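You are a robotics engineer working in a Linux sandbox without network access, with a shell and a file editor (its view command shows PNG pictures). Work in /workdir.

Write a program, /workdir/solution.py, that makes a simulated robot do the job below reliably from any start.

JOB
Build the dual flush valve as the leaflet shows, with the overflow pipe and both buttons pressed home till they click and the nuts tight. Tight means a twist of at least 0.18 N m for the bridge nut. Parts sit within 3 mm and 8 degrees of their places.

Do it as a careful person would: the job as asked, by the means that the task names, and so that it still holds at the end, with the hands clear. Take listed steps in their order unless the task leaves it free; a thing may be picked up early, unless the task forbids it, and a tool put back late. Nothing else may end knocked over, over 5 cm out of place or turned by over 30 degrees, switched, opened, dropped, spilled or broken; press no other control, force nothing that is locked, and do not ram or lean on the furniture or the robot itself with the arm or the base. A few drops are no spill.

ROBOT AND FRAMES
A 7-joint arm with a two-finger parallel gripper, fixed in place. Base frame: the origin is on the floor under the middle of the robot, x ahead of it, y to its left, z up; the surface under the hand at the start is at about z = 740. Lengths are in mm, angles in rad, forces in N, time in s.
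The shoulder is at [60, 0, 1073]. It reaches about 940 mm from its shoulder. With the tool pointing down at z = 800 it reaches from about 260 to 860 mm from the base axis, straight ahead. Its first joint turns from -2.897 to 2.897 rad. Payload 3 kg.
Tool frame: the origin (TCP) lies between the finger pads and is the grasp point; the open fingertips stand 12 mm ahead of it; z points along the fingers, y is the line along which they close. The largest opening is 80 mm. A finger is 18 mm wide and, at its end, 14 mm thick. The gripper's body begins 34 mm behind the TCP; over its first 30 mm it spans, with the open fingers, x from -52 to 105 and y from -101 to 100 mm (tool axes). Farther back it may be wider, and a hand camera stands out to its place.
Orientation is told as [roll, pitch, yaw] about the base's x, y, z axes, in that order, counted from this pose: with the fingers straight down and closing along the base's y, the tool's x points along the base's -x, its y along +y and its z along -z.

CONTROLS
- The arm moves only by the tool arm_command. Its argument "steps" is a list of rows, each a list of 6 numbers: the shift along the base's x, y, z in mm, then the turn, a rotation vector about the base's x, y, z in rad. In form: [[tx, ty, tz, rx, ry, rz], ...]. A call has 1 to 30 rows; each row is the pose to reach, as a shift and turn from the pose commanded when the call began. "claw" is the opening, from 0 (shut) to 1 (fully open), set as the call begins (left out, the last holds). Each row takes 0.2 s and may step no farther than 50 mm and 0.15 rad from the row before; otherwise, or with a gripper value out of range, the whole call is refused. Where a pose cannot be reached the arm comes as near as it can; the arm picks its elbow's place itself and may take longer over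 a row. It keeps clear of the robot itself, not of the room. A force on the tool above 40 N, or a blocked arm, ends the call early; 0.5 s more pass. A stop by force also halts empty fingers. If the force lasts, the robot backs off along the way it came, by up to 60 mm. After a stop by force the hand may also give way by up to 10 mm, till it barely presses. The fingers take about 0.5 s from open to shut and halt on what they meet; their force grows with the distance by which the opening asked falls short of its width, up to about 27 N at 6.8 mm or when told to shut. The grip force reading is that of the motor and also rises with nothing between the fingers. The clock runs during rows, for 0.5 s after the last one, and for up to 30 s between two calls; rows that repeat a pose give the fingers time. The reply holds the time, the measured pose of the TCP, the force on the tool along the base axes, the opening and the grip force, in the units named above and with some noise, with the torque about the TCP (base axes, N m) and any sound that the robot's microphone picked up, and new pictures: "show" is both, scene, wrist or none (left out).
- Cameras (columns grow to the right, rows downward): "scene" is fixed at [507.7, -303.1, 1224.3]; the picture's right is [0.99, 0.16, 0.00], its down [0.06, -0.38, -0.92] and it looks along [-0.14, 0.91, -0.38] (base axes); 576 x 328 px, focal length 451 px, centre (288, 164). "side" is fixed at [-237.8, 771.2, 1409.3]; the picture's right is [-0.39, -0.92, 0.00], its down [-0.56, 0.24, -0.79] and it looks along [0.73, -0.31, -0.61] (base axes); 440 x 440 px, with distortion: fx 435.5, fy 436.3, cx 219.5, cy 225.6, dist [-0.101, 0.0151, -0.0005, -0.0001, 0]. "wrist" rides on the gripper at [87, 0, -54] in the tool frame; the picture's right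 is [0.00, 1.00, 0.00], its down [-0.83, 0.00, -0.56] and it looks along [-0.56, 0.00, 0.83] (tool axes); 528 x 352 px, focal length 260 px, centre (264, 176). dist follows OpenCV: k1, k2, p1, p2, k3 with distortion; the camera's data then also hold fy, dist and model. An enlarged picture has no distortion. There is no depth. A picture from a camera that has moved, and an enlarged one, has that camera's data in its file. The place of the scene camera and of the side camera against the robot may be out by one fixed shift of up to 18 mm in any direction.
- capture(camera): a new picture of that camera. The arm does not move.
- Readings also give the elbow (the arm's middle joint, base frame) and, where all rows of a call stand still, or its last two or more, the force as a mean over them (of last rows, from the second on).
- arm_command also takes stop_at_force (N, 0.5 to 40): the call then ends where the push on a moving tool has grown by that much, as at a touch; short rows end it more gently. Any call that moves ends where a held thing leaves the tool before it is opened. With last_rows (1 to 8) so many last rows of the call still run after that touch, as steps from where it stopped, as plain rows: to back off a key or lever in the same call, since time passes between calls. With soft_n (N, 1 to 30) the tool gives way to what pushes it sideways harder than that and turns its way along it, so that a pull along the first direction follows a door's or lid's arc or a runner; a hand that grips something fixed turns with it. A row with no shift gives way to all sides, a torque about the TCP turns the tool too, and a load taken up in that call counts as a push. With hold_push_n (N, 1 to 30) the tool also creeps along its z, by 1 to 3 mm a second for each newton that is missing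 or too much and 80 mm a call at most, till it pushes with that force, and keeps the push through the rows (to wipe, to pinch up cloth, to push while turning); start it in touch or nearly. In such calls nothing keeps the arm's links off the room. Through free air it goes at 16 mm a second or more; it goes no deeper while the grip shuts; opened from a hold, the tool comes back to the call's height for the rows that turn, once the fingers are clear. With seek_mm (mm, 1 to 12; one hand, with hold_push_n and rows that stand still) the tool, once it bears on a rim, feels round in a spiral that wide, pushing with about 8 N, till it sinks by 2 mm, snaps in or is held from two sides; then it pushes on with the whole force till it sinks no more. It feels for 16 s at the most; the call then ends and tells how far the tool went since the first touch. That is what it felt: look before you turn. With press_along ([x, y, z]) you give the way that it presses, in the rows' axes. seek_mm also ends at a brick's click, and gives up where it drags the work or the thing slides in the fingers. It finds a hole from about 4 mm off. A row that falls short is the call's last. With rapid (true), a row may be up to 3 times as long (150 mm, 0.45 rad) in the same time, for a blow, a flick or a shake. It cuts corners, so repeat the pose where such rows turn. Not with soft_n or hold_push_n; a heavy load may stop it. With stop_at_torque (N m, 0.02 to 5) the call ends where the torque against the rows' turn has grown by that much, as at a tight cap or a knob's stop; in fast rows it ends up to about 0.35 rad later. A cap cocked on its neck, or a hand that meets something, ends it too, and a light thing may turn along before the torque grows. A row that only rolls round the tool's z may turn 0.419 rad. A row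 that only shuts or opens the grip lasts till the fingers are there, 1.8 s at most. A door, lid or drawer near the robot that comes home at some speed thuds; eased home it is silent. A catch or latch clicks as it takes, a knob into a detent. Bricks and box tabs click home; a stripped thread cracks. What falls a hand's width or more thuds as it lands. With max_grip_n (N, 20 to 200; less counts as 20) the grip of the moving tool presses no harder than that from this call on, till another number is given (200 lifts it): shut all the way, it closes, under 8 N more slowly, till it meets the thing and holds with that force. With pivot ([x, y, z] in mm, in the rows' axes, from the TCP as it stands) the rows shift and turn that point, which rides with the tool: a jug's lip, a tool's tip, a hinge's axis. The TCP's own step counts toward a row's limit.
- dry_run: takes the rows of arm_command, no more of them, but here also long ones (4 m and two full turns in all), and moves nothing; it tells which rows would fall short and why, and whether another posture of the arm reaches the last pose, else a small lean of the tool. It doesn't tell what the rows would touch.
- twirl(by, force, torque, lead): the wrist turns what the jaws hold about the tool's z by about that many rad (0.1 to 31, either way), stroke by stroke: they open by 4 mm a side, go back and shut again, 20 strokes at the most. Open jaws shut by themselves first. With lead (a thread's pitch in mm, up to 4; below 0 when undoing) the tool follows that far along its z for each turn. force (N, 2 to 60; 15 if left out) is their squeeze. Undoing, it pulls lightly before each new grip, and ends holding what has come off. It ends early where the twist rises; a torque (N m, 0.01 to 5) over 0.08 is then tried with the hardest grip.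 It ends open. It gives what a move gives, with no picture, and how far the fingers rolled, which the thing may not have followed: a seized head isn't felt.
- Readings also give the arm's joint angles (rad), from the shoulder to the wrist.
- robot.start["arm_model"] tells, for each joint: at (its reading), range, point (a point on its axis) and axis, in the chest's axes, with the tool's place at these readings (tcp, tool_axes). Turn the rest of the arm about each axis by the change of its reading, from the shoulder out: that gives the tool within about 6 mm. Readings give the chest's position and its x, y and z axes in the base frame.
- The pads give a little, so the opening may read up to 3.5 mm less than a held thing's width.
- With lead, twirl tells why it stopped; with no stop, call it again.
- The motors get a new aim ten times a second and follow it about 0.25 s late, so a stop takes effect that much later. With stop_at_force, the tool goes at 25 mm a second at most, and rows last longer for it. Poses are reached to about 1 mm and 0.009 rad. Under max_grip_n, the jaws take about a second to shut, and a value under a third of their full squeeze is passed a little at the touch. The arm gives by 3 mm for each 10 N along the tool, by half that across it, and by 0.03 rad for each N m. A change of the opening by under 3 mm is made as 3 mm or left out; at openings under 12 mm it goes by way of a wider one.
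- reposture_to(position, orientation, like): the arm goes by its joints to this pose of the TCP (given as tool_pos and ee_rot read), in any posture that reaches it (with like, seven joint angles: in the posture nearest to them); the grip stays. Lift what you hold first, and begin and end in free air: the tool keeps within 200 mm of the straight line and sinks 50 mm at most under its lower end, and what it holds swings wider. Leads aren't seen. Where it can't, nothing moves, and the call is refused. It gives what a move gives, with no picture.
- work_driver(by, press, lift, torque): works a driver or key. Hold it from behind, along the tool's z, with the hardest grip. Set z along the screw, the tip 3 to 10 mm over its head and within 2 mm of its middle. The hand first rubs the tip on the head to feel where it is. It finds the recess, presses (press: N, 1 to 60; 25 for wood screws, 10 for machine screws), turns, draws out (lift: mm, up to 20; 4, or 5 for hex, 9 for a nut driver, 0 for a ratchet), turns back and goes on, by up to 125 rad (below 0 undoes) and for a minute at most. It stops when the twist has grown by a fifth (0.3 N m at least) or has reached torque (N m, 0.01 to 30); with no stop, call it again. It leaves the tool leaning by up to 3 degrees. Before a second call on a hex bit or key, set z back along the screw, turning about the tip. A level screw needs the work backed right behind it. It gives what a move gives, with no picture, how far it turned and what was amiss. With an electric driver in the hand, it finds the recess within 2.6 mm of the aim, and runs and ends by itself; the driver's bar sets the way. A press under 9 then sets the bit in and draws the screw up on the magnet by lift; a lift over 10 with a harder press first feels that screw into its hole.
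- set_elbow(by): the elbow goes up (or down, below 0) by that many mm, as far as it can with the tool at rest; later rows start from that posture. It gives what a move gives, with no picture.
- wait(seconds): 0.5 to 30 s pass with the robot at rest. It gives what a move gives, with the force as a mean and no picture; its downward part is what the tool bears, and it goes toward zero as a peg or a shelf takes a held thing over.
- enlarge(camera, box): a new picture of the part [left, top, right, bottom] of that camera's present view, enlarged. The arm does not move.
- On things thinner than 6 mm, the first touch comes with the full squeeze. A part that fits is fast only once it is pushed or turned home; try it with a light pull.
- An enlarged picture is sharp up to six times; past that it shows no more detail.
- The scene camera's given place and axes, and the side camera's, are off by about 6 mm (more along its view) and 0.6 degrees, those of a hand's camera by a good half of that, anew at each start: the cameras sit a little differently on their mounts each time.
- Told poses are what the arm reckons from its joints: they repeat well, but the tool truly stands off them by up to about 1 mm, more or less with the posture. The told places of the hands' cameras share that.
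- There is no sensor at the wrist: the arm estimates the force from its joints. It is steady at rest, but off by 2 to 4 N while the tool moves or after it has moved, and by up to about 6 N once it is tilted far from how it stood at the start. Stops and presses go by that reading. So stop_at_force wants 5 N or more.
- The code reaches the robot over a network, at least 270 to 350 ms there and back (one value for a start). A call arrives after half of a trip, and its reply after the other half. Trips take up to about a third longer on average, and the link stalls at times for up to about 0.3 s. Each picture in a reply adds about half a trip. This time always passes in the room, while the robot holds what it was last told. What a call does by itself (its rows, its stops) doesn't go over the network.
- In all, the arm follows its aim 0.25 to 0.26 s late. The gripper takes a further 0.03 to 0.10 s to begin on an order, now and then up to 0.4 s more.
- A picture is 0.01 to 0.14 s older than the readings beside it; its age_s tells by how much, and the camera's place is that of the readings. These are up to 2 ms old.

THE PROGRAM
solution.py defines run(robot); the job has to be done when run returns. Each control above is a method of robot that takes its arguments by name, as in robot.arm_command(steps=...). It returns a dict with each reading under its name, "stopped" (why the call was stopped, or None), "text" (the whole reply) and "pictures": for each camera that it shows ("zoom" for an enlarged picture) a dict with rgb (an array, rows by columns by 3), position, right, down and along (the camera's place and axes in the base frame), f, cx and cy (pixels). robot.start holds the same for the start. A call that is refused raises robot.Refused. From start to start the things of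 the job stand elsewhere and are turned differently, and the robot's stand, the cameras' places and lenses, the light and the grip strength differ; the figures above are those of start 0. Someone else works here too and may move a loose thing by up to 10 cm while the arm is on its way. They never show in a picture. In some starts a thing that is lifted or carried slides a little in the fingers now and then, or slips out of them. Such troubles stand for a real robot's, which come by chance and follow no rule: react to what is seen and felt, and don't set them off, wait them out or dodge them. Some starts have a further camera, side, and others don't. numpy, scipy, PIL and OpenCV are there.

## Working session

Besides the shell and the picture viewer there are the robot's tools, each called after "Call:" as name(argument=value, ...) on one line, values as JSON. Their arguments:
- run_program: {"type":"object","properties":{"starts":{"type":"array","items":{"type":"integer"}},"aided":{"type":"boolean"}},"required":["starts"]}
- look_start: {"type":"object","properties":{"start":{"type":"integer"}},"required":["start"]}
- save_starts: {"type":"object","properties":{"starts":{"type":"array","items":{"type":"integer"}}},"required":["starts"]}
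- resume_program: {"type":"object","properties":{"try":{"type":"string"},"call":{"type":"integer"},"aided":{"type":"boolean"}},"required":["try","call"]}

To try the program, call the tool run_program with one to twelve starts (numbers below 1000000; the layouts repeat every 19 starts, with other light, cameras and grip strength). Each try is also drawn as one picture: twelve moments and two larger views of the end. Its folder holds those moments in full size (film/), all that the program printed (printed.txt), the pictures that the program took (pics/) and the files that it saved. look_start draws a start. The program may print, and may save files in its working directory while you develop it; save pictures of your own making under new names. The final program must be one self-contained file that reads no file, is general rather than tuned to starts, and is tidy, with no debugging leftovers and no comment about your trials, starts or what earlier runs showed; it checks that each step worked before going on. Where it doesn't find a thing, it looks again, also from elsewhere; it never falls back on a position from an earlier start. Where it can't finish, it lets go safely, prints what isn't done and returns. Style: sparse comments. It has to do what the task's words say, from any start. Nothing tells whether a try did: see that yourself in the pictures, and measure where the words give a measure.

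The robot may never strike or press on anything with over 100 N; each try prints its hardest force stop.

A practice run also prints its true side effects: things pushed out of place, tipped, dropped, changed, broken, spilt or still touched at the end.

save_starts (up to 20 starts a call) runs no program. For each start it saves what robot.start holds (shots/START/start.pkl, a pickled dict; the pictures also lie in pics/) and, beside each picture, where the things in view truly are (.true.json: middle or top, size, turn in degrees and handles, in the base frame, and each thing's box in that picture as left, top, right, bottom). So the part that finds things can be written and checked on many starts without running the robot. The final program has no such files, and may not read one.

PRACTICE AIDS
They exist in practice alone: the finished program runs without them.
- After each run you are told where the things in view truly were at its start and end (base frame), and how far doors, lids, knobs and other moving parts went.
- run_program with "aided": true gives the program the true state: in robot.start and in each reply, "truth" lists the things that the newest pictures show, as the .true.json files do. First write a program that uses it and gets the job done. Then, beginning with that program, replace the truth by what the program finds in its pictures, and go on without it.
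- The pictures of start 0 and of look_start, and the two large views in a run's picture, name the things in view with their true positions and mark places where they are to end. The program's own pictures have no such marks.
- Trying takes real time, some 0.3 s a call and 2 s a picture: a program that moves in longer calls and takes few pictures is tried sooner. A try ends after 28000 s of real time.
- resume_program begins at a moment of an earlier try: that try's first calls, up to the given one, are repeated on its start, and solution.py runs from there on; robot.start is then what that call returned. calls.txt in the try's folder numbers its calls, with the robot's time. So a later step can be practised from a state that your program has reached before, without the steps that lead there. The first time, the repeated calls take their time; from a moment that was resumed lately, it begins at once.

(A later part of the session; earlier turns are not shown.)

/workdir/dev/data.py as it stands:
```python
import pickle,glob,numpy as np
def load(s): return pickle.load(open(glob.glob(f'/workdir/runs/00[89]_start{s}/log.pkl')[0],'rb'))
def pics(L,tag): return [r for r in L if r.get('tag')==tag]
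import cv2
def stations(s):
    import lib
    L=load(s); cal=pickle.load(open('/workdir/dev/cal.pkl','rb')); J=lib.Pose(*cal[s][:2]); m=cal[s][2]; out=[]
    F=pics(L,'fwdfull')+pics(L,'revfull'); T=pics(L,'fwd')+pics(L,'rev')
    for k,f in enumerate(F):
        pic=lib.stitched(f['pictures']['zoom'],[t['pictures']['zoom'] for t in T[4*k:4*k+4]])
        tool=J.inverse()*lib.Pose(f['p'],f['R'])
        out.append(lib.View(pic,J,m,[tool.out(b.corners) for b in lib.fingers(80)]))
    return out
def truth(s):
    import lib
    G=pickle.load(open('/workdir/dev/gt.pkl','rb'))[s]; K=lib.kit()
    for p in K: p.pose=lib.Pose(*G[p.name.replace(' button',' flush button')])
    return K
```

```bash
cd /workdir/dev; cat p2_vision.py p3_find.py
```

```text
# ---------------------------------------------------------------- vision

BINS = 8
CAMERA_PLAY = vec(4, 4, 4, 0.006, 0.006, 0.006)


class View:
    """A picture of the hand camera in a frame; mount is the estimated error of the camera's told place."""

    def __init__(self, picture, frame, mount, blind=()):
        self.rgb = picture["rgb"]
        self.size = np.array(self.rgb.shape[1::-1])
        self.f = picture["f"]
        self.c = vec(picture["cx"], picture["cy"]) - 0.5
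        u, _, vt = np.linalg.svd(np.array([picture[k] for k in ("right", "down", "along")]))
        self.told = frame.into(picture["position"]), u @ vt @ frame.R
        self.set_mount(mount)
        self.free = np.ones(self.rgb.shape[:2], np.uint8)
        for corners in blind:
            cv2.fillConvexPoly(self.free, cv2.convexHull(self.pixel(corners).astype(np.int32)), 0)
        self.cache = {}

    def set_mount(self, mount):
        self.eye = self.told[0] + mount[:3] @ self.told[1]
        self.axes = turn(mount[3:]).T @ self.told[1]

    def pixel(self, P):
        q = (P - self.eye) @ self.axes.T
        return self.f * q[..., :2] / np.maximum(q[..., 2:], 1) + self.c

    def on_plane(self, uv, z):
        ray = np.append((uv - self.c) / self.f, 1) @ self.axes
        return self.eye + ray * (z - self.eye[2]) / min(ray[2], -1e-3)

    def scale(self, P):
        return self.f / max((P - self.eye) @ self.axes[2], 1)

    def shows(self, P, margin=2):
        uv = self.pixel(P)
        ok = ((uv > margin) & (uv < self.size - 1 - margin)).all(-1)
        j, i = np.clip(uv, 0, self.size - 1).astype(int).T
        return ok & (self.free[i, j] > 0)

    def outline(self, body):
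        P, T, weight = body.edges(self.eye)
        uv = self.pixel(P)
        t = self.pixel(P + 0.1 * T) - uv
        t /= np.linalg.norm(t, axis=1)[:, None] + 1e-9
        return P, uv, np.c_[-t[:, 1], t[:, 0]], weight

    def slopes(self, shrink=1.0):
        image = self.rgb.astype(np.float32)
        if shrink > 1:
            image = cv2.resize(image, None, fx=1 / shrink, fy=1 / shrink, interpolation=cv2.INTER_AREA)
        image = cv2.GaussianBlur(image, (0, 0), 0.9 if shrink < 1.5 else 0.7)
        return cv2.Sobel(image, -1, 1, 0) / 8, cv2.Sobel(image, -1, 0, 1) / 8

    def responses(self, shrink):
        """For each direction, how near each pixel is to an edge that faces that way, from 0 to 255."""
        if ("responses", shrink) not in self.cache:
            gx, gy = self.slopes(shrink)
            xx, yy, xy = (gx * gx).sum(2), (gy * gy).sum(2), (gx * gy).sum(2)
            way = 0.5 * np.arctan2(2 * xy, xx - yy)
            size = np.sqrt(np.hypot(xx - yy, 2 * xy))
            v, u = np.indices(size.shape, np.float32)
            du, dv = np.cos(way), np.sin(way)
            sides = [cv2.remap(size, u + k * du, v + k * dv, cv2.INTER_LINEAR,
                               borderMode=cv2.BORDER_REPLICATE) for k in (-1, 1, -3, 3)]
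            crest = (size >= sides[0]) & (size >= sides[1])
            sharp = (size - 0.8 * np.minimum(sides[2], sides[3]) - 2 * np.median(size)).clip(0)
            strength = crest * sharp / (sharp + 3)
            maps = []
            for k in range(BINS):
                m = (strength * np.cos(way - k * np.pi / BINS) ** 8).astype(np.float32)
                near = cv2.dilate(m, np.ones((3, 3)))
                maps.append(packed(np.maximum.reduce([m, 0.8 * near, 0.35 * cv2.dilate(near, np.ones((3, 3)))])))
            self.cache["responses", shrink] = np.array(maps)
        return self.cache["responses", shrink]

    def match(self, uv, normals, span):
        """Offsets along the normals to the likeliest edges, and their strengths."""
        s = np.arange(-span - 1, span + 2)
        xy = (uv[:, None] + s[:, None] * normals[:, None]).astype(np.float32)
        if "slopes" not in self.cache:
            self.cache["slopes"] = [np.rint(128 * g).astype(np.int16) for g in self.slopes()]
        gx, gy = (cv2.remap(g, xy[..., 0], xy[..., 1], cv2.INTER_LINEAR) / 128 for g in self.cache["slopes"])
        nx, ny = normals[:, None, :1], normals[:, None, 1:]
        across = np.linalg.norm(gx * nx + gy * ny, axis=2)
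        along = np.linalg.norm(gy * nx - gx * ny, axis=2)
        m = across[:, 1:-1]
        peak = (m >= across[:, :-2]) & (m >= across[:, 2:]) & (m > 2.5 * along[:, 1:-1]) & (m > 2.5)
        merit = peak * m / (m + 10) * np.exp(-0.5 * (s[1:-1] / (0.6 * span)) ** 2)
        i, k = np.arange(len(uv)), merit.argmax(1)
        a, b, c = across[i, k], across[i, k + 1], across[i, k + 2]
        offset = s[k + 1] + np.clip(0.5 * (a - c) / np.minimum(a - 2 * b + c, -1e-3), -0.5, 0.5)
        return offset, (merit[i, k] > 0) * b / (b + 8)


def packed(shares):
    return np.rint(255 * shares).astype(np.uint8)


def gather(maps, layer, uv, shifts):
    """The maps' values at each point under each shift; 0 outside."""
    h, w = maps.shape[1:]
    uv, shifts = np.rint(uv).astype(np.int32), np.rint(shifts).astype(np.int32)
    u, v = uv[:, 0] + shifts[:, :1], uv[:, 1] + shifts[:, 1:]
    inside = (u >= 0) & (u < w) & (v >= 0) & (v < h)
    return maps.take(layer * (h * w) + v * w + u, mode="clip") * inside


def unhidden(view, P, screens):
    ok = view.shows(P)
    for screen in screens:
        if ok.any():
            ok[ok] = ~screen.hides(P[ok], view.eye)
    return ok


def edge_scores(view, body, shifts, tolerance, screens=None):
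    """How well the body's edges lie on the picture's, for each shift of the body."""
    centre = body.centre
    shrink = 2 ** max(0.0, round(2 * np.log2(tolerance * view.scale(centre))) / 2)
    P, uv, normals, weight = view.outline(body)
    if screens is not None:
        weight = weight * unhidden(view, P, screens)
    layer = np.rint(np.arctan2(normals[:, 1], normals[:, 0]) * BINS / np.pi).astype(np.int32) % BINS
    moves = view.pixel(centre + shifts) - view.pixel(centre)
    values = gather(view.responses(shrink), layer, (uv + 0.5) / shrink - 0.5, moves / shrink)
    return values @ (weight / (weight.sum() + 2) / 255).astype(np.float32)


def refine(views, body, play, spans=(1.5, 1.0, 0.7, 0.5), screens=(), mount=None, guesses=None):
    """Draws the body onto the pictures' edges. play: rows of the shifts and turns that it may make
    (one sigma each). With mount, that is fitted too. guesses: where each view shows the body."""
    n = len(play)
    sigma = np.r_[np.ones(n), CAMERA_PLAY if mount is not None else []]
    x = np.r_[np.zeros(n), mount if mount is not None else []]
    start = body

    def apply():
        move = x[:n] @ play
        if mount is not None:
            for view in views:
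                view.set_mount(x[n:])
        return Body(start.shape, start.pose.turned(move[3:], start.centre).moved(move[:3]))

    for span in spans:
        terms = []
        for k, view in enumerate(views):
            P, uv, normals, weight = view.outline(body)
            ok = unhidden(view, P, screens)
            if ok.sum() < 5:
                continue
            P, uv, normals, weight = P[ok], uv[ok], normals[ok], weight[ok]
            pixels = max(2, round(span * view.scale(body.centre)))
            if guesses is not None:
                offset = normals @ (guesses[k] - view.pixel(body.centre))
            else:
                offset, strength = view.match(uv, normals, pixels)
                weight = weight * strength
            terms.append((view, body.pose.into(P), uv + offset[:, None] * normals, normals, weight, pixels / 4))
        for _ in range(4):
            H, g = np.diag(sigma ** -2), -x / sigma ** 2
            for view, local, target, normals, weight, soft in terms:
                P = body.pose.out(local)
                q = (P - view.eye) @ view.axes.T
                error = ((target - view.pixel(P)) * normals).sum(1)
                a = np.c_[normals, -(normals * q[:, :2]).sum(1) / q[:, 2]] * view.f / q[:, 2:]
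                pull = a @ view.axes
                J = np.c_[pull, np.cross(P - body.centre, pull)] @ play.T
                if mount is not None:
                    J = np.c_[J, -a, -np.cross(q, a)]
                w = weight / (1 + (error / soft) ** 2) / (4 * soft ** 2)
                H, g = H + J.T @ (J * w[:, None]), g + J.T @ (w * error)
            x = x + np.linalg.solve(H, g)
            body = apply()
    if mount is not None:
        mount[:] = x[n:]
    return body


def play(shift=(0, 0, 0), tilt=0.0, yaw=0.0):
    rows = np.diag(np.r_[shift, tilt, tilt, yaw])
    return rows[rows.any(1)]


def agreement(view, body, screens=(), within=0.4):
    """The share of the body's shown edges that the picture bears out, and the share that it shows."""
    P, uv, normals, weight = view.outline(body)
    ok = unhidden(view, P, screens)
    if ok.sum() < 5:
        return 0.0, 0.0
    limit = max(1.0, within * view.scale(body.centre))
    offset, strength = view.match(uv[ok], normals[ok], int(limit + 1.5))
    good = np.minimum(2.5 * strength, 1) * (abs(offset) < limit)
    return float(good @ weight[ok] / weight[ok].sum()), float(weight[ok].sum() / weight.sum())


def find_stand(view, height):
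    """The stand's rough pose: its dark base and white seat propose places, its edges decide."""
    cell, half = 2.5, 36
    t = np.arange(-240, 240) * cell
    P = view.on_plane(view.size * vec(0.5, 0.35), height + BASE_TOP) + t[None, :, None] * X + t[:, None, None] * Y
    uv = view.pixel(P).astype(np.float32)
    grey = cv2.remap(cv2.cvtColor(view.rgb, cv2.COLOR_RGB2GRAY), uv[..., 0], uv[..., 1], cv2.INTER_LINEAR)
    Q = grid(half * cell, cell, Y, X).reshape(2 * half + 1, 2 * half + 1, 3)
    proposals = []
    for yaw in np.arange(0, 180, 5) * DEG:
        x, y, _ = np.moveaxis(Q @ turn(Z * yaw), -1, 0)
        pattern = np.where((abs(x) < 80) & (abs(y) < 60), 60, 150)
        pattern[(np.hypot(x, y) < 34) | (np.hypot(abs(x) - POST_X, y) < 11)] = 210
        likeness = cv2.matchTemplate(grey, pattern.astype(np.uint8), cv2.TM_CCOEFF_NORMED)
        for _ in range(2):
            _, score, _, (j, i) = cv2.minMaxLoc(likeness)
            proposals.append((score, P[i + half, j + half] - Z * BASE_TOP, yaw))
            cv2.circle(likeness, (j, i), half, 0, -1)
    best = 0.0, None
    shifts = grid(14, 2)
    for _, p, yaw in sorted(proposals, key=lambda c: -c[0])[:12]:
        for flip in (0, np.pi):
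            stand = Body(WHOLE_STAND, Pose(p, turn(Z * (yaw + flip))))
            scores = edge_scores(view, stand, shifts, 2.5)
            if scores.max() > best[0]:
                best = scores.max(), stand.pose.moved(shifts[scores.argmax()])
    return best


def calibrate(views, jig, mount):
    """Fits the stand and the camera's mount together; returns the stand's pose and the agreement."""
    stand = Body(STAND, jig)
    free = play((10, 10, 6), yaw=0.1)
    for half, step in ((20, 2.0), (6, 1.0)):
        guesses = []
        for view in views:
            shifts = grid(half, step, *view.axes[:2])
            best = shifts[edge_scores(view, stand, shifts, step).argmax()]
            guesses.append(view.pixel(stand.centre + best))
        stand = refine(views, stand, free, (8,), mount=mount, guesses=guesses)
        stand = refine(views, stand, free, (3, 2, 1.2), mount=mount)
    stand = refine(views, stand, free, (1, 0.7, 0.7), mount=mount)
    return stand.pose, min(agreement(view, stand)[0] for view in views)


TILES = (0, 0, 264, 176), (264, 0, 528, 176), (0, 110, 264, 286), (264, 110, 528, 286)


def stitched(whole, tiles):
    """One picture from the doubled tiles, each brought to the exposure of the whole."""
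    rgb = np.zeros((2 * TILES[-1][3], 2 * TILES[-1][2], 3), np.uint8)
    for (left, top, right, bottom), tile in zip(TILES, tiles):
        gain = whole["rgb"][top:bottom, left:right].mean((0, 1)) / tile["rgb"].mean((0, 1))
        rgb[2 * top:2 * bottom, 2 * left:2 * right] = (tile["rgb"] * gain).clip(0, 255)
    return dict(tiles[0], rgb=rgb)


# ---------------------------------------------------------------- finding the parts

# Log red/green, blue/green and brightness against the board's: the middle and the spread.
COLOURS = {"black": ((-0.03, 0.07, -1.0), (0.12, 0.14, 0.5)), "grey": ((-0.04, 0.07, -0.4), (0.12, 0.12, 0.6)),
           "white": ((-0.02, 0.03, 0.1), (0.12, 0.12, 0.6)), "chrome": ((-0.03, 0.06, 0.0), (0.2, 0.2, 0.7)),
           "gold": ((0.18, -0.78, 0.0), (0.2, 0.4, 0.9)), "blue": ((-0.42, 0.55, -0.65), (0.25, 0.25, 0.7)),
           "green": ((-0.65, -0.42, -0.2), (0.32, 0.25, 0.8))}
CELL = 40
CELLS = [vec(x, y, 0) for x in np.arange(-340, 341, CELL) for y in np.arange(-215, 186, CELL)]
SURE, LIKELY = 0.55, 0.4


def enough_for(part):
    """The belief needed in a part: chance likenesses are rarer for long ones."""
    return 0.42 if part.shape.reach > 45 else 0.52


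def tones(view):
    r, g, b = np.moveaxis(np.log(cv2.blur(view.rgb, (3, 3)).astype(np.float32) + 8), -1, 0)
    return np.dstack([r - g, b - g, g])


def board_tone(view):
    P = grid(320, 10)
    P = P[(floor(P) == 0) & view.shows(P)]
    j, i = view.pixel(P).astype(int).T
    return np.median(tones(view)[i, j], 0)


def likeness(view, colour):
    if colour not in view.cache:
        middle, spread = np.array(COLOURS[colour], np.float32)
        off = np.nansum(((tones(view) - view.white - middle) / spread) ** 2, 2)
        view.cache[colour] = packed(np.exp(-0.5 * off ** 2) * view.free)
    return view.cache[colour]


def colour_scores(view, body, colour, shifts, screens=()):
    """Whether the body's picture has its colour, from 0.1 to 1, for each shift of the body."""
    centre = body.centre
    P = body.pose.out(body.shape.points[::1 + len(body.shape.points) // 29])
    P = P + 0.2 * (centre - P)
    P = P[unhidden(view, P, screens)]
    moves = view.pixel(centre + shifts) - view.pixel(centre)
    share = gather(likeness(view, colour)[None], 0, view.pixel(P), moves).sum(1) / 255 / (len(P) + 1)
    return np.minimum(1, 0.1 + 1.8 * share)


def attitudes(shape, tilts, density=1.0):
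    if not shape.round:
        return [turn(Z * a) for a in np.arange(0, 180, 4) * DEG] if 0 in tilts else []
    turns = []
    for tilt in np.array(tilts) * DEG:
        n = 1 + int(density * np.sin(tilt) * max(14, 0.8 * shape.reach))
        turns += [turn(tilt * heading(2 * np.pi * k / n)) for k in range(n)]
    return turns


def best_match(views, part, R, spots, tolerance):
    """The best of the spots for the part resting in this attitude, by the two views that suit it best."""
    centres = resting(part.shape, R, spots)
    body = centred(part.shape, centres.mean(0), R)
    shifts = centres - body.centre
    scores = [edge_scores(view, body, shifts, tolerance) * colour_scores(view, body, part.colour, shifts)
              for view in views]
    scores = np.sort(scores, 0)[-2:].mean(0)
    return float(scores.max()), centred(part.shape, centres[scores.argmax()], R)


def belief(views, part, body, screens):
    """How well the views that show it bear this body out, from 0 to 1."""
    total, seen = 0.0, 0.1
    for view in views:
        share, shown = agreement(view, body, screens)
        total += shown * share * colour_scores(view, body, part.colour, np.zeros((1, 3)), screens)[0]
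        seen += shown
    return total / seen


def settle(views, part, body, screens, spans=(2.5, 1.5, 1.0, 0.6)):
    """Refines a guess; one that stands on end stays so."""
    if abs(body.pose.axis[2]) > 0.9999:
        free = play((3, 3, 0.2), yaw=0 if part.shape.round else 0.05)
    else:
        free = play((3, 3, 1.5), 0.15, 0.15)
    body = refine(views, body, free, spans, screens)
    return belief(views, part, body, screens), body


def near(bodies, point, views, within):
    """The bodies that may stand between the views and the point."""
    rays = np.vstack([point + unit(v.eye - point) * np.arange(0, 300, 10)[:, None] for v in views])
    return [b for b in bodies if b.distance(rays).min() < within]


def on_level(body):
    return np.ptp(floor(body.centre + 1.2 * (body.points - body.centre))) == 0


def identify(views, part, seed, screens, half=12):
    """The part's likeliest pose near the seed, in any attitude, with the belief in it."""
    screens = near(screens, seed.centre, views, seed.shape.reach)
    spots = seed.centre + grid(half, 2)
    flat = turn(swing(seed.pose.axis, Z * np.sign(seed.pose.axis[2] + 0.5))) @ seed.pose.R
    flat = flat if flat[2, 2] > 0 else flat @ turn(np.pi * X)
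    best = settle(views, part, best_match(views, part, flat, spots, 1.5)[1], screens)
    if best[0] > SURE and on_level(best[1]):
        upturned = settle(views, part, end_for_end(best[1]), screens) if part.shape.round else best
        return upturned if upturned[0] > best[0] + 0.05 else best
    if part.shape.round:
        families = [attitudes(part.shape, tilts, density) for tilts, density in
                    (((18, 33, 48), 1.5), ((65, 80, 100), 1), ((97 if part.shape is TUBE else 90,), 2.5), ((180,), 1))]
    else:
        families = [[flat @ turn(w) for w in (0.2 * X, -0.2 * X, 0.45 * X, -0.45 * X, 0.1 * Y, -0.1 * Y)]]
    fits = [settle(views, part, seed, screens)]
    for turns in families:
        guesses = sorted((best_match(views, part, R, spots, 2) for R in turns), key=lambda g: -g[0])
        fits += [settle(views, part, body, screens) for _, body in guesses[:3]]
    for _, body in sorted(fits, key=lambda fit: -fit[0])[:2 * part.shape.round]:
        # A fit may be right but for being end for end, or stuck at a slightly wrong lean.
        guesses = [centred(part.shape, body.centre, body.pose.R @ turn(0.2 * w)) for w in (X, -X, Y, -Y)]
        guesses += [end_for_end(body), settle(views, part, end_for_end(body), screens)[1]]
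        fits += [settle(views, part, guess, screens) for guess in guesses]
    for _ in range(3):
        fits.append(settle(views, part, max(fits, key=lambda fit: fit[0])[1], screens))
    for score, body in fits:
        score *= 0.95 if body.pose.axis[2] > -0.9 else 0.9
        if score > best[0] and body.pose.axis[2] < np.cos(3 * DEG):
            best = score, body
    return best


def overlaps(body, others):
    P = body.points
    return any(norm(other.centre - body.centre) < other.shape.reach + body.shape.reach
               and np.mean(other.distance(P) < -1.5) > 0.05 for other in others)


def unexplained(view, known):
    """The picture's edges, less those of the known bodies. Things may lie on the board and on the stand's base."""
    edgy = cv2.resize((view.responses(2.0).max(0) > 76).astype(np.uint8), view.size) * view.free
    for piece, pose in [(BOARD, ORIGIN)] + [(piece, body.pose) for body in known for piece in body.shape.pieces]:
        if piece in (BOARD, BASE):
            rim = view.pixel(pose.out(piece.edges(None, 2)[:, :3])).astype(np.int32)
            cv2.polylines(edgy, rim[:, None].repeat(2, 1), False, 0, 7)
        else:
            for P in piece.hulls():
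                cv2.fillConvexPoly(edgy, cv2.convexHull(view.pixel(pose.out(P)).astype(np.int32)), 0)
    return cv2.morphologyEx(edgy, cv2.MORPH_OPEN, np.ones((4, 4)))


def candidates(views, part, tilts, known):
    """Rough poses of the part anywhere in the work area, the likeliest first."""
    marks = [(unexplained(view, known) * (likeness(view, part.colour) > 127))[None] for view in views]
    turns = attitudes(part.shape, tilts)
    seeds = []
    for cell in CELLS:
        spots = cell + grid(CELL / 2, 3.3)
        P = spots + Z * (floor(cell) + min(part.shape.middle[2], 12))
        shown = [view for view, mark in zip(views, marks)
                 if gather(mark, 0, view.pixel(P), np.zeros((1, 2))).mean() > 0.02]
        if len(shown) > 1:
            seeds += [best_match(shown, part, R, spots, 3) for R in turns]
    found = []
    for score, seed in sorted(seeds, key=lambda s: -s[0])[:200]:
        if score > 0.12 and all(norm(seed.centre - b.centre) > 15 for _, b in found) and not overlaps(seed, known):
            found.append((score, seed))
    return found[:4]


def find_leaflet(views):
    """The leaflet's pose: white inside its outline, the blue table outside."""
    t = np.linspace(-1, 1, 30)[:, None]
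    rim = np.vstack([vec(210, 0, 0) * t, vec(210, 75, 0) + 70 * Y * t, vec(-210, 75, 0) + 70 * Y * t])
    outward = np.repeat([-Y, X, -X], 30, 0)
    best = -1, None
    for half, step, fan in (150, 6, np.arange(-30, 31, 2)), (8, 1, np.arange(-2, 2.1, 0.4)):
        start = best[1] or Pose(vec(0, 150, TABLE_TOP + 5), turn(X * LEAFLET_LEAN))
        shifts = grid(half, step)
        for yaw in fan * DEG:
            pose = start.turned(Z * yaw, start.p)
            score = np.zeros(len(shifts))
            for view in views:
                if "paper" not in view.cache:
                    tone = tones(view) - view.white
                    table = (abs(tone[..., 0] + 0.21) < 0.1) & (abs(tone[..., 1] - 0.19) < 0.11)
                    paper = (abs(tone[..., :2]) < 0.09).all(2) & (tone[..., 2] > -0.3)
                    view.cache["paper"] = np.array([paper, table]) * (view.free > 0)
                gap = outward * (1 + 0.7 * step)
                inner, outer = (view.pixel(pose.out(rim + k * gap) + shifts[:, None]) for k in (-1, 1))
                hits = [gather(view.cache["paper"], k, uv.reshape(-1, 2), np.zeros((1, 2)))
                        for k, uv in enumerate((inner, outer))]
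                score += (hits[0] & hits[1]).reshape(len(shifts), -1).mean(1)
            if score.max() > best[0]:
                best = score.max(), pose.moved(shifts[score.argmax()])
        best = best if step == 1 else (-1, best[1])
    return best
```

```bash
cd /workdir/dev; cat ed.py par.sh g0.py g3.py d2.py; cat drv.py; cat d10.py
```

```text
def sub(f,*pairs):
    s=open(f).read()
    for a,b in zip(pairs[::2],pairs[1::2]):
        assert a in s,(f,a); s=s.replace(a,b)
    open(f,'w').write(s)
export OMP_NUM_THREADS=1 OPENBLAS_NUM_THREADS=1
(timeout 540 python3 $1 0 2 4 6 8 10 12 14 16 18 > /tmp/a.txt 2>&1 & timeout 540 python3 $1 1 3 5 7 9 11 13 15 17 > /tmp/b.txt 2>&1; wait); sort -n -s /tmp/a.txt /tmp/b.txt
from lib import *
from data import *
import time,sys
cal=pickle.load(open('cal.pkl','rb')); LF=pickle.load(open('leaf.pkl','rb'))
for s in map(int,sys.argv[1:]):
    K=truth(s); sh=Pose(*cal[s][:2]).into([60,0,1073]); leaf=Pose(*LF[s]).moved(3*Z); t0=time.time(); line=[]
    for p in K:
        room=Room(sh,FIXTURE,STAND_SKIN,KEEP_OUT[(KEEP_OUT[:,0]<0)|(KEEP_OUT[:,1]<45)],leaf.out(LEAFLET_SKIN),*[q.body.points for q in K if q is not p]); txt=p.name.split()[0][0]+p.name.split()[-1][:3]+':'; pose=p.pose
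        if pose.axis[2]>.999 and p.shape is not SEAL: pose=Pose(vec(*pose.p[:2],0 if pose.p[2]>-4 else -9),pose.R)
        for n in range(4):
            g=plan(room,p,pose)
            if not g: txt+='FAIL'; break
            held=g.tool.inverse()*pose; sl=angle(held.axis,-Z)
            txt+='[l%.0f p%.0f g%.0f c%.0f%s]'%(angle(g.tool.axis,-Z)/DEG,sl/DEG,room.gap(g.tool,g.width),g.cost,' ax'*bool(g.girth!=p.girth)) if sl>.05 or g.cost>45 or txt[-1]!=':' else ''
            if fitting(room,p,held): break
            r=setting_down(room,p,held,g.girth)
            if not r: txt+='NOSET'; break
            tool,pose=r
            txt+='>(%.0f,%.0f l%.0f t%.0f)'%(*pose.p[:2],angle(tool.axis,-Z)/DEG,angle((tool*held).axis,Z)/DEG)
        p.pose=p.place; p.fitted=True
        if txt[-1]!=':': line.append(txt)
    print('%2d'%s,'%2.0fs'%(time.time()-t0),*line,flush=True)
from d2 import *
for run,st,k in (('030_start76',1279,9),('030_start89',1183,7),('030_start82',192,0)):
    sc=offline('/workdir/runs/%s/state%d.pkl'%(run,st)); p=sc.parts[k]; t0=time.time()
    print(run,p.name,p.body.centre,p.pose.axis,sc.arm.shoulder)
    r=nudging(sc.room(p),p.body)
    print('  ',r and (r[0].p,r[1].p,r[0].axis,sc.room(p).gap(r[0],0)),round(time.time()-t0))
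    if r:
        d=r[1].p-r[0].p; p.pose=p.pose.moved(d-4*unit(d)); g=sc.grasp_for(p); print('  then',p.body.centre,g and (g.cost,g.direct),round(time.time()-t0))
from dbg import *
import sys
def offline(path, shoulder_base=(60,0,1073)):
    S=pickle.load(open(path,'rb'))
    class A: pass
    a=A(); a.frame=at(0,0,0); a.mount=np.zeros(6); a.shoulder=Pose(*S['frame']).into(shoulder_base); a.work_in=lambda f:None
    sc=Scene(a); restore(sc,S); return sc
if __name__=='__main__':
    sc=offline('/workdir/runs/021_start6/state132.pkl'); show(sc); print(sc.arm.shoulder)
    p=sc.parts[1]; room=sc.room(p)
    import lib
    found=[]
    for e,h in holds(p,p.pose):
        g=judge(room,p,p.pose,e,h,np.inf,np.inf)
        if g and g.cost<RULED_OUT: found.append((g.cost,h,g))
    found.sort(key=lambda f:f[0])
    for c,h,g in found[:25]:
        held=g.tool.inverse()*p.pose
        print(round(c),(h[:3]/DEG).round(),h[3],may_fit(p,held),fitting(room,p,held) is not None)
import sys; sys.path.insert(0,'/workdir/dev')
import dbg, lib
def run(robot):
    robot=dbg.Spy(robot); dbg.trace(robot); lib.run(robot)
from d2 import *
run='/workdir/runs/031_start105'
V=views_of(run); sc=offline(run+'/state1209.pkl'); p=sc.parts[11]; sh=sc.arm.shoulder
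print(sh,[ (n,V[n].tool[0]) for n in V if 1205<n<1232 or 1265<n<1280])
for n in 1215,1270:
    start=Pose(*V[n].tool); views=[V[k] for k in ((1212,1215) if n==1215 else (1267,1270))]
    p.pose=identify(views,p,p.body,sc.bodies(p))[1].pose
    g=sc.grasp_for(p); room=sc.room(); way=room.route(start,g.before,g.width)
    print('grasp',g.tool.p,g.tool.axis,g.tool.R[:,0],g.cost); cur=start
    for w in way:
        if norm(w.p-cur.p)+100*norm(w.R-cur.R)>.5:
            c=course(cur,w,sh); print('leg',len(c),w.p)
            for x in c[::3]+c[-1:]:
                q,st,wr,fa=posture(x,sh); print('    ',x.p.round(),'gap %.0f arm %.0f h %.0f'%(room.gap(x,g.width,most=60),room.arm_gap(x),height(x.out(HAND_SKIN))),q.round(2),round(st),round(strain(x,sh)),'lens r %.0f'%norm(level(x.out(LENS)-sh)))
        cur=w
```

```bash
cd /workdir/dev; cat exp1.py; cat stress.py; cat g4.py; cat dbg.py; ls ../runs
```

```text
import sys,os,re,pickle; sys.path.insert(0,'/workdir/dev')
import dbg, lib
from lib import *
def run(robot):
    robot=dbg.Spy(robot); dbg.trace(robot); log=dbg.print
    f=Fitter(robot); arm,sc=f.arm,f.scene; shots=[]
    cam=robot.start['pictures']['scene']; P=np.array(cam['position'])+380*np.array(cam['along'])-80*Z
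    for yaw in (0,90,150,-60):
        arm.move(Pose(P,hand_attitude(yaw*DEG)))
        pic=robot.enlarge(camera='scene',box=[108,20,468,300])['pictures']['zoom']
        shots.append((dict(pic),arm.tool.p,arm.tool.R))
    pickle.dump(shots,open('shots.pkl','wb'))
    sc.find_jig(); sc.survey()
    for k in (2,6,7,12,10):
        p=sc.parts[k]; sc.look_again(p); c0=p.body.centre; top=p.body.points[:,2].max(); room=sc.room(p)
        tool=from_above(room,vec(*c0[:2],top+12),0); log('DRAG',p.name,c0,p.pose.axis,room.gap(tool,0))
        ds=[heading(a) for a in np.arange(0,360,15)*DEG]
        if abs(p.pose.axis[2])<.5: ds=[unit(level(p.pose.axis)),-unit(level(p.pose.axis))]
        d=max(ds,key=lambda d:min(room.gap(tool.moved(40*d),0),p.body.distance(room.points-40*d).min(),12)-.01*norm((c0+40*d-vec(0,-70,0))[:2]))
        arm.grip(0); sc.travel(tool.moved(25*Z)); arm.reach(tool.moved(4*Z)); log('  free',arm.force)
        arm.move(tool.moved(-2*Z),stride=2); log('  down',arm.tool.p-tool.p,arm.force)
        a=arm.aim; a=Pose(vec(*a.p[:2],tool.p[2]-2),a.R)
        for s in (20,40):
            arm.follow([a.moved(t*d) for t in np.arange(s-15,s+1,5)]); log('  drag',arm.tool.p-tool.p,arm.force)
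        arm.move(arm.aim.moved(40*Z),stride=15)
        p.pose=p.pose.moved(30*d); sc.locate(p); log('  RESULT',40*d,p.pose and p.body.centre-c0)
import sys,os,re; sys.path.insert(0,'/workdir/dev')
import dbg, lib
from lib import *
PLAN={100:(0,7,9,11),101:(1,8,10,12),102:(2,5,7,10),103:(3,6,8,11),104:(4,7,9,12),105:(5,8,10,11),106:(0,1,7,12),107:(2,6,8,9)}
def run(robot):
    robot=dbg.Spy(robot); dbg.trace(robot)
    m=re.search(r'start(\d+)',os.getcwd()); n=int(m[1]) if m else -1; P=set(PLAN.get(n,())); rng=np.random.default_rng(n)
    lib.print('stress',P,os.getcwd())
    travel,survey=Scene.travel,Scene.survey; lost=[]
    def trav(sc,goal,carried=None,held=None):
        k=sc.parts.index(carried) if carried else -1; arm=sc.arm
        if carried and norm(level((goal*held).p-carried.place.p))<10 and k in P:
            P.remove(k); lost[:]=[carried]
            f,a,b,*_=sc.room(carried).route(arm.aim,goal,arm.width,Body(carried.shape,held))
            arm.move(f); arm.move(a); way=course(a,b,arm.shoulder,8,0.03); r=rng.uniform(45,115)
            i=next((i for i,w in enumerate(way) if norm(level((w*held).p))<r),len(way)//2); i=max(0,min(i,len(way)-5))
            arm.move(way[i])
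            arm.move(way[min(len(way)-1,i+3)],claw=min(1,(arm.width+6)/80)); arm.grip(0)
            raise Trouble('STRESS drop of %s at %s'%(carried.name,(way[i]*held).p.round()))
        travel(sc,goal,carried,held)
    def surv(sc):
        survey(sc)
        for p in lost:
            for name,t in robot.truth.items():
                if p.name.split()[-1] in name and (p.shape is NUT or p.name.split()[0] in name):
                    dbg.print('  TRUTH',name,sc.arm.frame.into(t['centre']),t.get('tilt'),'SEEN',p.pose and (p.body.centre,round(angle(p.pose.axis,Z)/DEG)))
    Scene.travel,Scene.survey=trav,surv
    lib.run(robot)
from lib import *
from data import *
import lib,time,sys
np.set_printoptions(precision=0,suppress=True)
cal=pickle.load(open('cal.pkl','rb')); LF=pickle.load(open('leaf.pkl','rb'))
def case(n):
    rng=np.random.default_rng(n); s=int(rng.integers(19)); K=kit(); k=int(rng.choice([0,1,2,3,4,5,7,8,9,10,11,12])); p=K[k]
    sh=Pose(*cal[s][:2]).into([60,0,1073]); leaf=Pose(*LF[s]).moved(3*Z)
    for q in K[:k]: q.fitted=True
    room=Room(sh,FIXTURE,STAND_SKIN,KEEP_OUT[(KEEP_OUT[:,0]<0)|(KEEP_OUT[:,1]<45)],leaf.out(LEAFLET_SKIN),*[q.body.points for q in K[:k]])
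    u=rng.random(); tilt=90 if p.shape in(ROD,PIPE) or p.shape is TUBE and u<.6 else 0 if u<.7 or p.shape in (SEAL,TUBE) else 90 if u<.85 else 180
    if p.shape is TUBE and tilt: tilt=97
    while True:
        R=turn(tilt*DEG*heading(rng.uniform(0,7))); c=vec(rng.uniform(-125,125),rng.uniform(-95,70),0)
        b=centred(p.shape,resting(p.shape,R,c[None])[0],R)
        if b.points[:,2].min()>floor(c)+2 or b.distance(room.points).min()<0: continue
        if b.distance(room.points).min()<15 or floor(c)>5: return s,p,b.pose,room,tilt
if __name__=='__main__':
  for n in map(int,sys.argv[1:]):
    s,p,pose,room,tilt=case(n); t0=time.time(); txt='%d L%d %s %s t%d:'%(n,s,p.name,Body(p.shape,pose).centre,tilt)
    for _ in range(3):
        g=None
        for most in (DIRECT,ONE_REGRASP,TWO_REGRASPS):
            g=g or best_grasp(room,p,pose,most,False)
        if g: txt+=' grasp l%.0f c%.0f'%(angle(g.tool.axis,-Z)/DEG,g.cost); break
        r=nudging(room,Body(p.shape,pose))
        if not r: txt+=' FAIL'; break
        d=r[1].p-r[0].p; b=Body(p.shape,pose.moved(d-4*unit(d))); b=centred(p.shape,resting(p.shape,pose.R,b.centre[None])[0],pose.R); pose=b.pose
        txt+=' push l%.0f %s'%(angle(r[0].axis,-Z)/DEG,b.centre)
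    print(txt,'%.0fs'%(time.time()-t0),flush=True)
"""Development wrapper: logs calls and saves overlays."""
import lib, pickle, time, cv2, numpy as np
from lib import *
np.set_printoptions(precision=2, suppress=True, linewidth=200)
class Spy:
    def __init__(s, robot): s.r=robot; s.start=robot.start; s.Refused=robot.Refused; s.n=0; s.loud=False; s.truth={}; s.t=0; s.take(robot.start)
    def take(s,r):
        s.t=r.get('t',s.t)
        for t in r.get('truth') or []: s.truth[t['name']]=t
    def __getattr__(s,name):
        def call(**kw):
            r=getattr(s.r,name)(**kw); s.n+=1; s.take(r)
            if name not in ('enlarge','capture','dry_run','twirl') or r.get('heard'):
                known=('t','tool_pos','ee_rot','contact_force','ft_torque','width','finger_force','joint angles','elbow','joints allow a turn about the tool\'s z of','chest position','chest axes','stops so far')
                extra=[l for l in r['text'].split('\n') if l.split(':')[0] not in known]
                if s.loud or extra and not all(e.startswith(('mean force','fingers rolled','strokes')) for e in extra) or r.get('stopped'):
                    print('  #%d %s'%(s.n,name),[k for k in kw if k!='steps'],'F',r['contact_force'],'w',r['width'],[e[:200] if 'as much as was asked' not in e else e[:17] for e in extra])
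            return r
        return call
def overlay(view,bodies,name):
    im=cv2.resize(view.rgb[...,::-1].copy(),None,fx=1,fy=1)
    for b,col in zip(bodies,[(0,0,255),(0,255,0),(255,0,255),(0,255,255)]*9):
        for u,v in view.outline(b)[1]:
            if 0<=u<im.shape[1]-1 and 0<=v<im.shape[0]-1: im[int(round(v)),int(round(u))]=col
    cv2.imwrite(name,im)
def state(scene):
    a=scene.arm
    return dict(valve=(VALVE.pose.p,VALVE.pose.R),frame=(a.frame.p,a.frame.R),mount=a.mount.copy(),white=a.white,fixed=scene.fixed_points,leaf=(scene.fixed[2].pose.p,scene.fixed[2].pose.R),parts=[(None if p.pose is None else (p.pose.p,p.pose.R),p.fitted) for p in scene.parts],more=[(p.lift,p.locked,p.done) for p in scene.parts],surveys=scene.surveys)
def restore(scene,S):
    a=scene.arm; a.work_in(Pose(*S['frame'])); a.mount[:]=S['mount']; a.white=S['white']; VALVE.pose=Pose(*S['valve']) if 'valve' in S else ORIGIN; scene.fixed_points=S['fixed']; scene.fixed.append(Body(LEAFLET,Pose(*S['leaf'])))
    for p,(pose,f) in zip(scene.parts,S['parts']): p.pose=pose and Pose(*pose); p.fitted=p.done=f
    for p,m in zip(scene.parts,S.get('more',())): p.lift,p.locked,p.done=m
    scene.surveys=S.get('surveys',1)
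def show(scene):
    for p in scene.parts: print('  ',p.name,None if p.pose is None else (p.body.centre.round(1),round(angle(p.pose.axis,Z)/DEG)))

def resume(robot,path):
    """A Fitter in the state saved at path."""
    robot=Spy(robot); r=dict(robot.wait(seconds=0.5)); r['arm_model']={'point':[[60.,0,0]]}; robot.start=r
    f=Fitter(robot); restore(f.scene,pickle.load(open(path,'rb'))); robot.n+=int(path.split('state')[1][:-4]); return robot,f

def hooks(f):
    arm=f.arm; sc=f.scene; f.kept=[]
    def dbg(tag,view,part,seen,*a):
        print(tag,*[np.array(x) for x in a]); overlay(view,[seen],'%s%d_%d.png'%(tag,sc.parts.index(part),f.robot.n))
    def keep(tag,view,part,body):
        f.kept.append(dict(tag=tag,n=f.robot.n,k=sc.parts.index(part),view={k:v for k,v in view.__dict__.items() if k!='cache'},pose=(body.pose.p,body.pose.R),tool=(arm.tool.p,arm.tool.R),width=arm.width,valve=(VALVE.pose.p,VALVE.pose.R)))
    f.dbg=dbg; f.keep=keep
def thaw(d):
    v=View.__new__(View); v.__dict__.update(d); v.cache={}; return v

def trace(robot):
    """Logs the library's steps to log.txt; keeps views and states."""
    import builtins, os
    out=open('log.txt','w',buffering=1); t0=time.time(); L=dict(views=[],states={},marks=[])
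    def log(*a): builtins.print(*a,file=out)
    globals()['print']=log
    def both(*a): builtins.print(*a); log(*a)
    lib.print=both
    def wrap(owner,name,before=None,after=None):
        f=getattr(owner,name)
        def g(*a,**k):
            if before: before(*a,**k)
            r=f(*a,**k)
            if after: after(r,*a,**k)
            return r
        setattr(owner,name,g)
    def head(tag):
        def h(f,*a,**k):
            log('== %s %s #%d t%.0f real%.0f'%(tag,getattr(a[0],'name','') if a else '',robot.n,robot.t,time.time()-t0))
            sc=getattr(f,'scene',f)
            if len(sc.fixed)>2 and tag in('bring','secure','survey'): pickle.dump(state(sc),open('state%d.pkl'%robot.n,'wb'))
        return h
    for n in 'bring secure press tighten make_room set_down move_aside nudge'.split(): wrap(Fitter,n,head(n))
    wrap(Scene,'survey',head('survey'),lambda r,sc:log('  missing',[p.name for p in sc.parts if not p.fitted and p.pose is None],'tilted',[(p.name,round(angle(p.pose.axis,Z)/DEG)) for p in sc.parts if not p.fitted and p.pose and p.pose.axis[2]<.999]))
    wrap(Scene,'find_jig',None,lambda r,sc:log('jig',sc.arm.frame.p,sc.arm.mount))
    wrap(Scene,'look_again',None,lambda r,sc,p:log('  again',p.name,p.pose and (p.body.centre.round(1),round(angle(p.pose.axis,Z)/DEG))))
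    wrap(Fitter,'take',lambda f,p,g:log('  take lean%.0f pitch%.0f cost%.0f w%.0f'%(angle(g.tool.axis,-Z)/DEG,angle(g.tool.axis,-p.pose.axis)/DEG,g.cost,g.width),g.direct))
    wrap(lib,'in_hand',None,lambda r,v,t,b:log('  held %.2f'%r[0],(r[1].pose.p-b.pose.p)@t.R,(r[1].pose.axis-b.pose.axis)@t.R))
    wrap(Scene,'track_stand',None,lambda r,sc,v,s,w:log('  stand',np.round([agreement(x,Body(STAND,VALVE.pose),s)[0] for x in v],2),VALVE.pose.p[:2],'%.3f'%bearing(VALVE.pose.R[:,0])))
    wrap(lib,'on_guide',None,lambda r,v,p,s:log('  guide %.2f'%r[0],r[1].pose.p-p.place.p,'tilt %.0f'%(angle(r[1].pose.axis,Z)/DEG)))
    wrap(Arm,'push',None,lambda r,a,g,f,**k:log('  push',f,r,a.tool.p-g.p,a.force))
    wrap(lib,'nudging',None,lambda r,room,b:log('  stroke',r and (r[0].p,r[-1].p,r[0].axis)))
    wrap(Arm,'seek',None,lambda r,a,f:log('  seek',a.tool.p))
    wrap(Arm,'twirl',None,lambda r,a,by,tq:log('  twirl',by,tq,r,a.tool.p,a.reply.get('fingers rolled'),a.reply.get('strokes'),'' if r else a.reply['stopped']))
    wrap(lib,'identify',None,lambda r,v,p,seed,*a:r[0]>.3 and log('    id',p.name,[x.n for x in v] if len(v)<5 else 'pan','%.2f'%r[0],r[1].centre.round(),round(angle(r[1].pose.axis,Z)/DEG)))
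    def kept(v,a,pic):
        v.n=robot.n
        d={k:x for k,x in v.__dict__.items() if k not in('cache','rgb','free')}; d.update(n=robot.n,tool=(a.tool.p,a.tool.R),width=a.width,rgb=cv2.imencode('.png',v.rgb)[1],free=cv2.imencode('.png',v.free)[1]); pickle.dump(d,vf); vf.flush()
    vf=open('views.pkl','wb'); wrap(Arm,'view',None,kept)
def views_of(run):
    out={}
    with open(run+'/views.pkl','rb') as f:
        while True:
            try: d=pickle.load(f)
            except EOFError: return out
            d['rgb']=cv2.imdecode(d['rgb'],-1); d['free']=cv2.imdecode(d['free'],-1); out[d['n']]=thaw(d)
def marked(view,body,screens=(),k=3):
    """Crop with the edge points coloured by support."""
    P,uv,n,w=view.outline(body); limit=max(1.0,.4*view.scale(body.centre)); off,st=view.match(uv,n,int(limit+1.5)); good=np.minimum(2.5*st,1)*(abs(off)<limit)
    g=view.rgb[...,::-1].astype(float); im=cv2.resize((g*140/g.mean()).clip(0,255).astype(np.uint8),None,fx=k,fy=k,interpolation=cv2.INTER_CUBIC)
    for (u,v),q,ww in zip((uv+.5)*k-.5,good,w): cv2.circle(im,(int(round(u)),int(round(v))),1,(0,int(255*q),int(255*(1-q))),-1)
    lo=((uv.min(0)-15)*k).clip(0).astype(int); hi=((uv.max(0)+15)*k).astype(int); return im[lo[1]:hi[1],lo[0]:hi[0]]
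def side(ims,name='/workdir/v1.png'):
    h=max(i.shape[0] for i in ims); cv2.imwrite(name,np.hstack([cv2.copyMakeBorder(i,0,h-i.shape[0],0,4,0) for i in ims]))
002_start1
003_start0
005_start0
006_start0
006_start1
007_start0
008_start0
008_start1
008_start2
008_start3
008_start4
008_start5
008_start6
008_start7
008_start8
008_start9
009_start10
009_start11
009_start12
009_start13
009_start14
009_start15
009_start16
009_start17
009_start18
010_start3
011_start3
012_start3
013_start3
014_start3
015_start3
016_start3
017_start3
018_start3
019_start3
020_start3
021_start6
021_start8
022_start8
023_start8
024_start8
025_start1
025_start12
025_start3
025_start5
026_start57
026_start58
026_start59
026_start61
026_start64
026_start66
026_start68
026_start70
026_start72
026_start73
026_start74
026_start75
027_start77
027_start78
027_start80
027_start85
027_start87
028_start61
029_start61
030_start76
030_start82
030_start86
030_start87
030_start89
030_start90
030_start91
030_start93
031_start100
031_start101
031_start102
031_start103
031_start104
031_start105
031_start106
031_start107
032_start0
```

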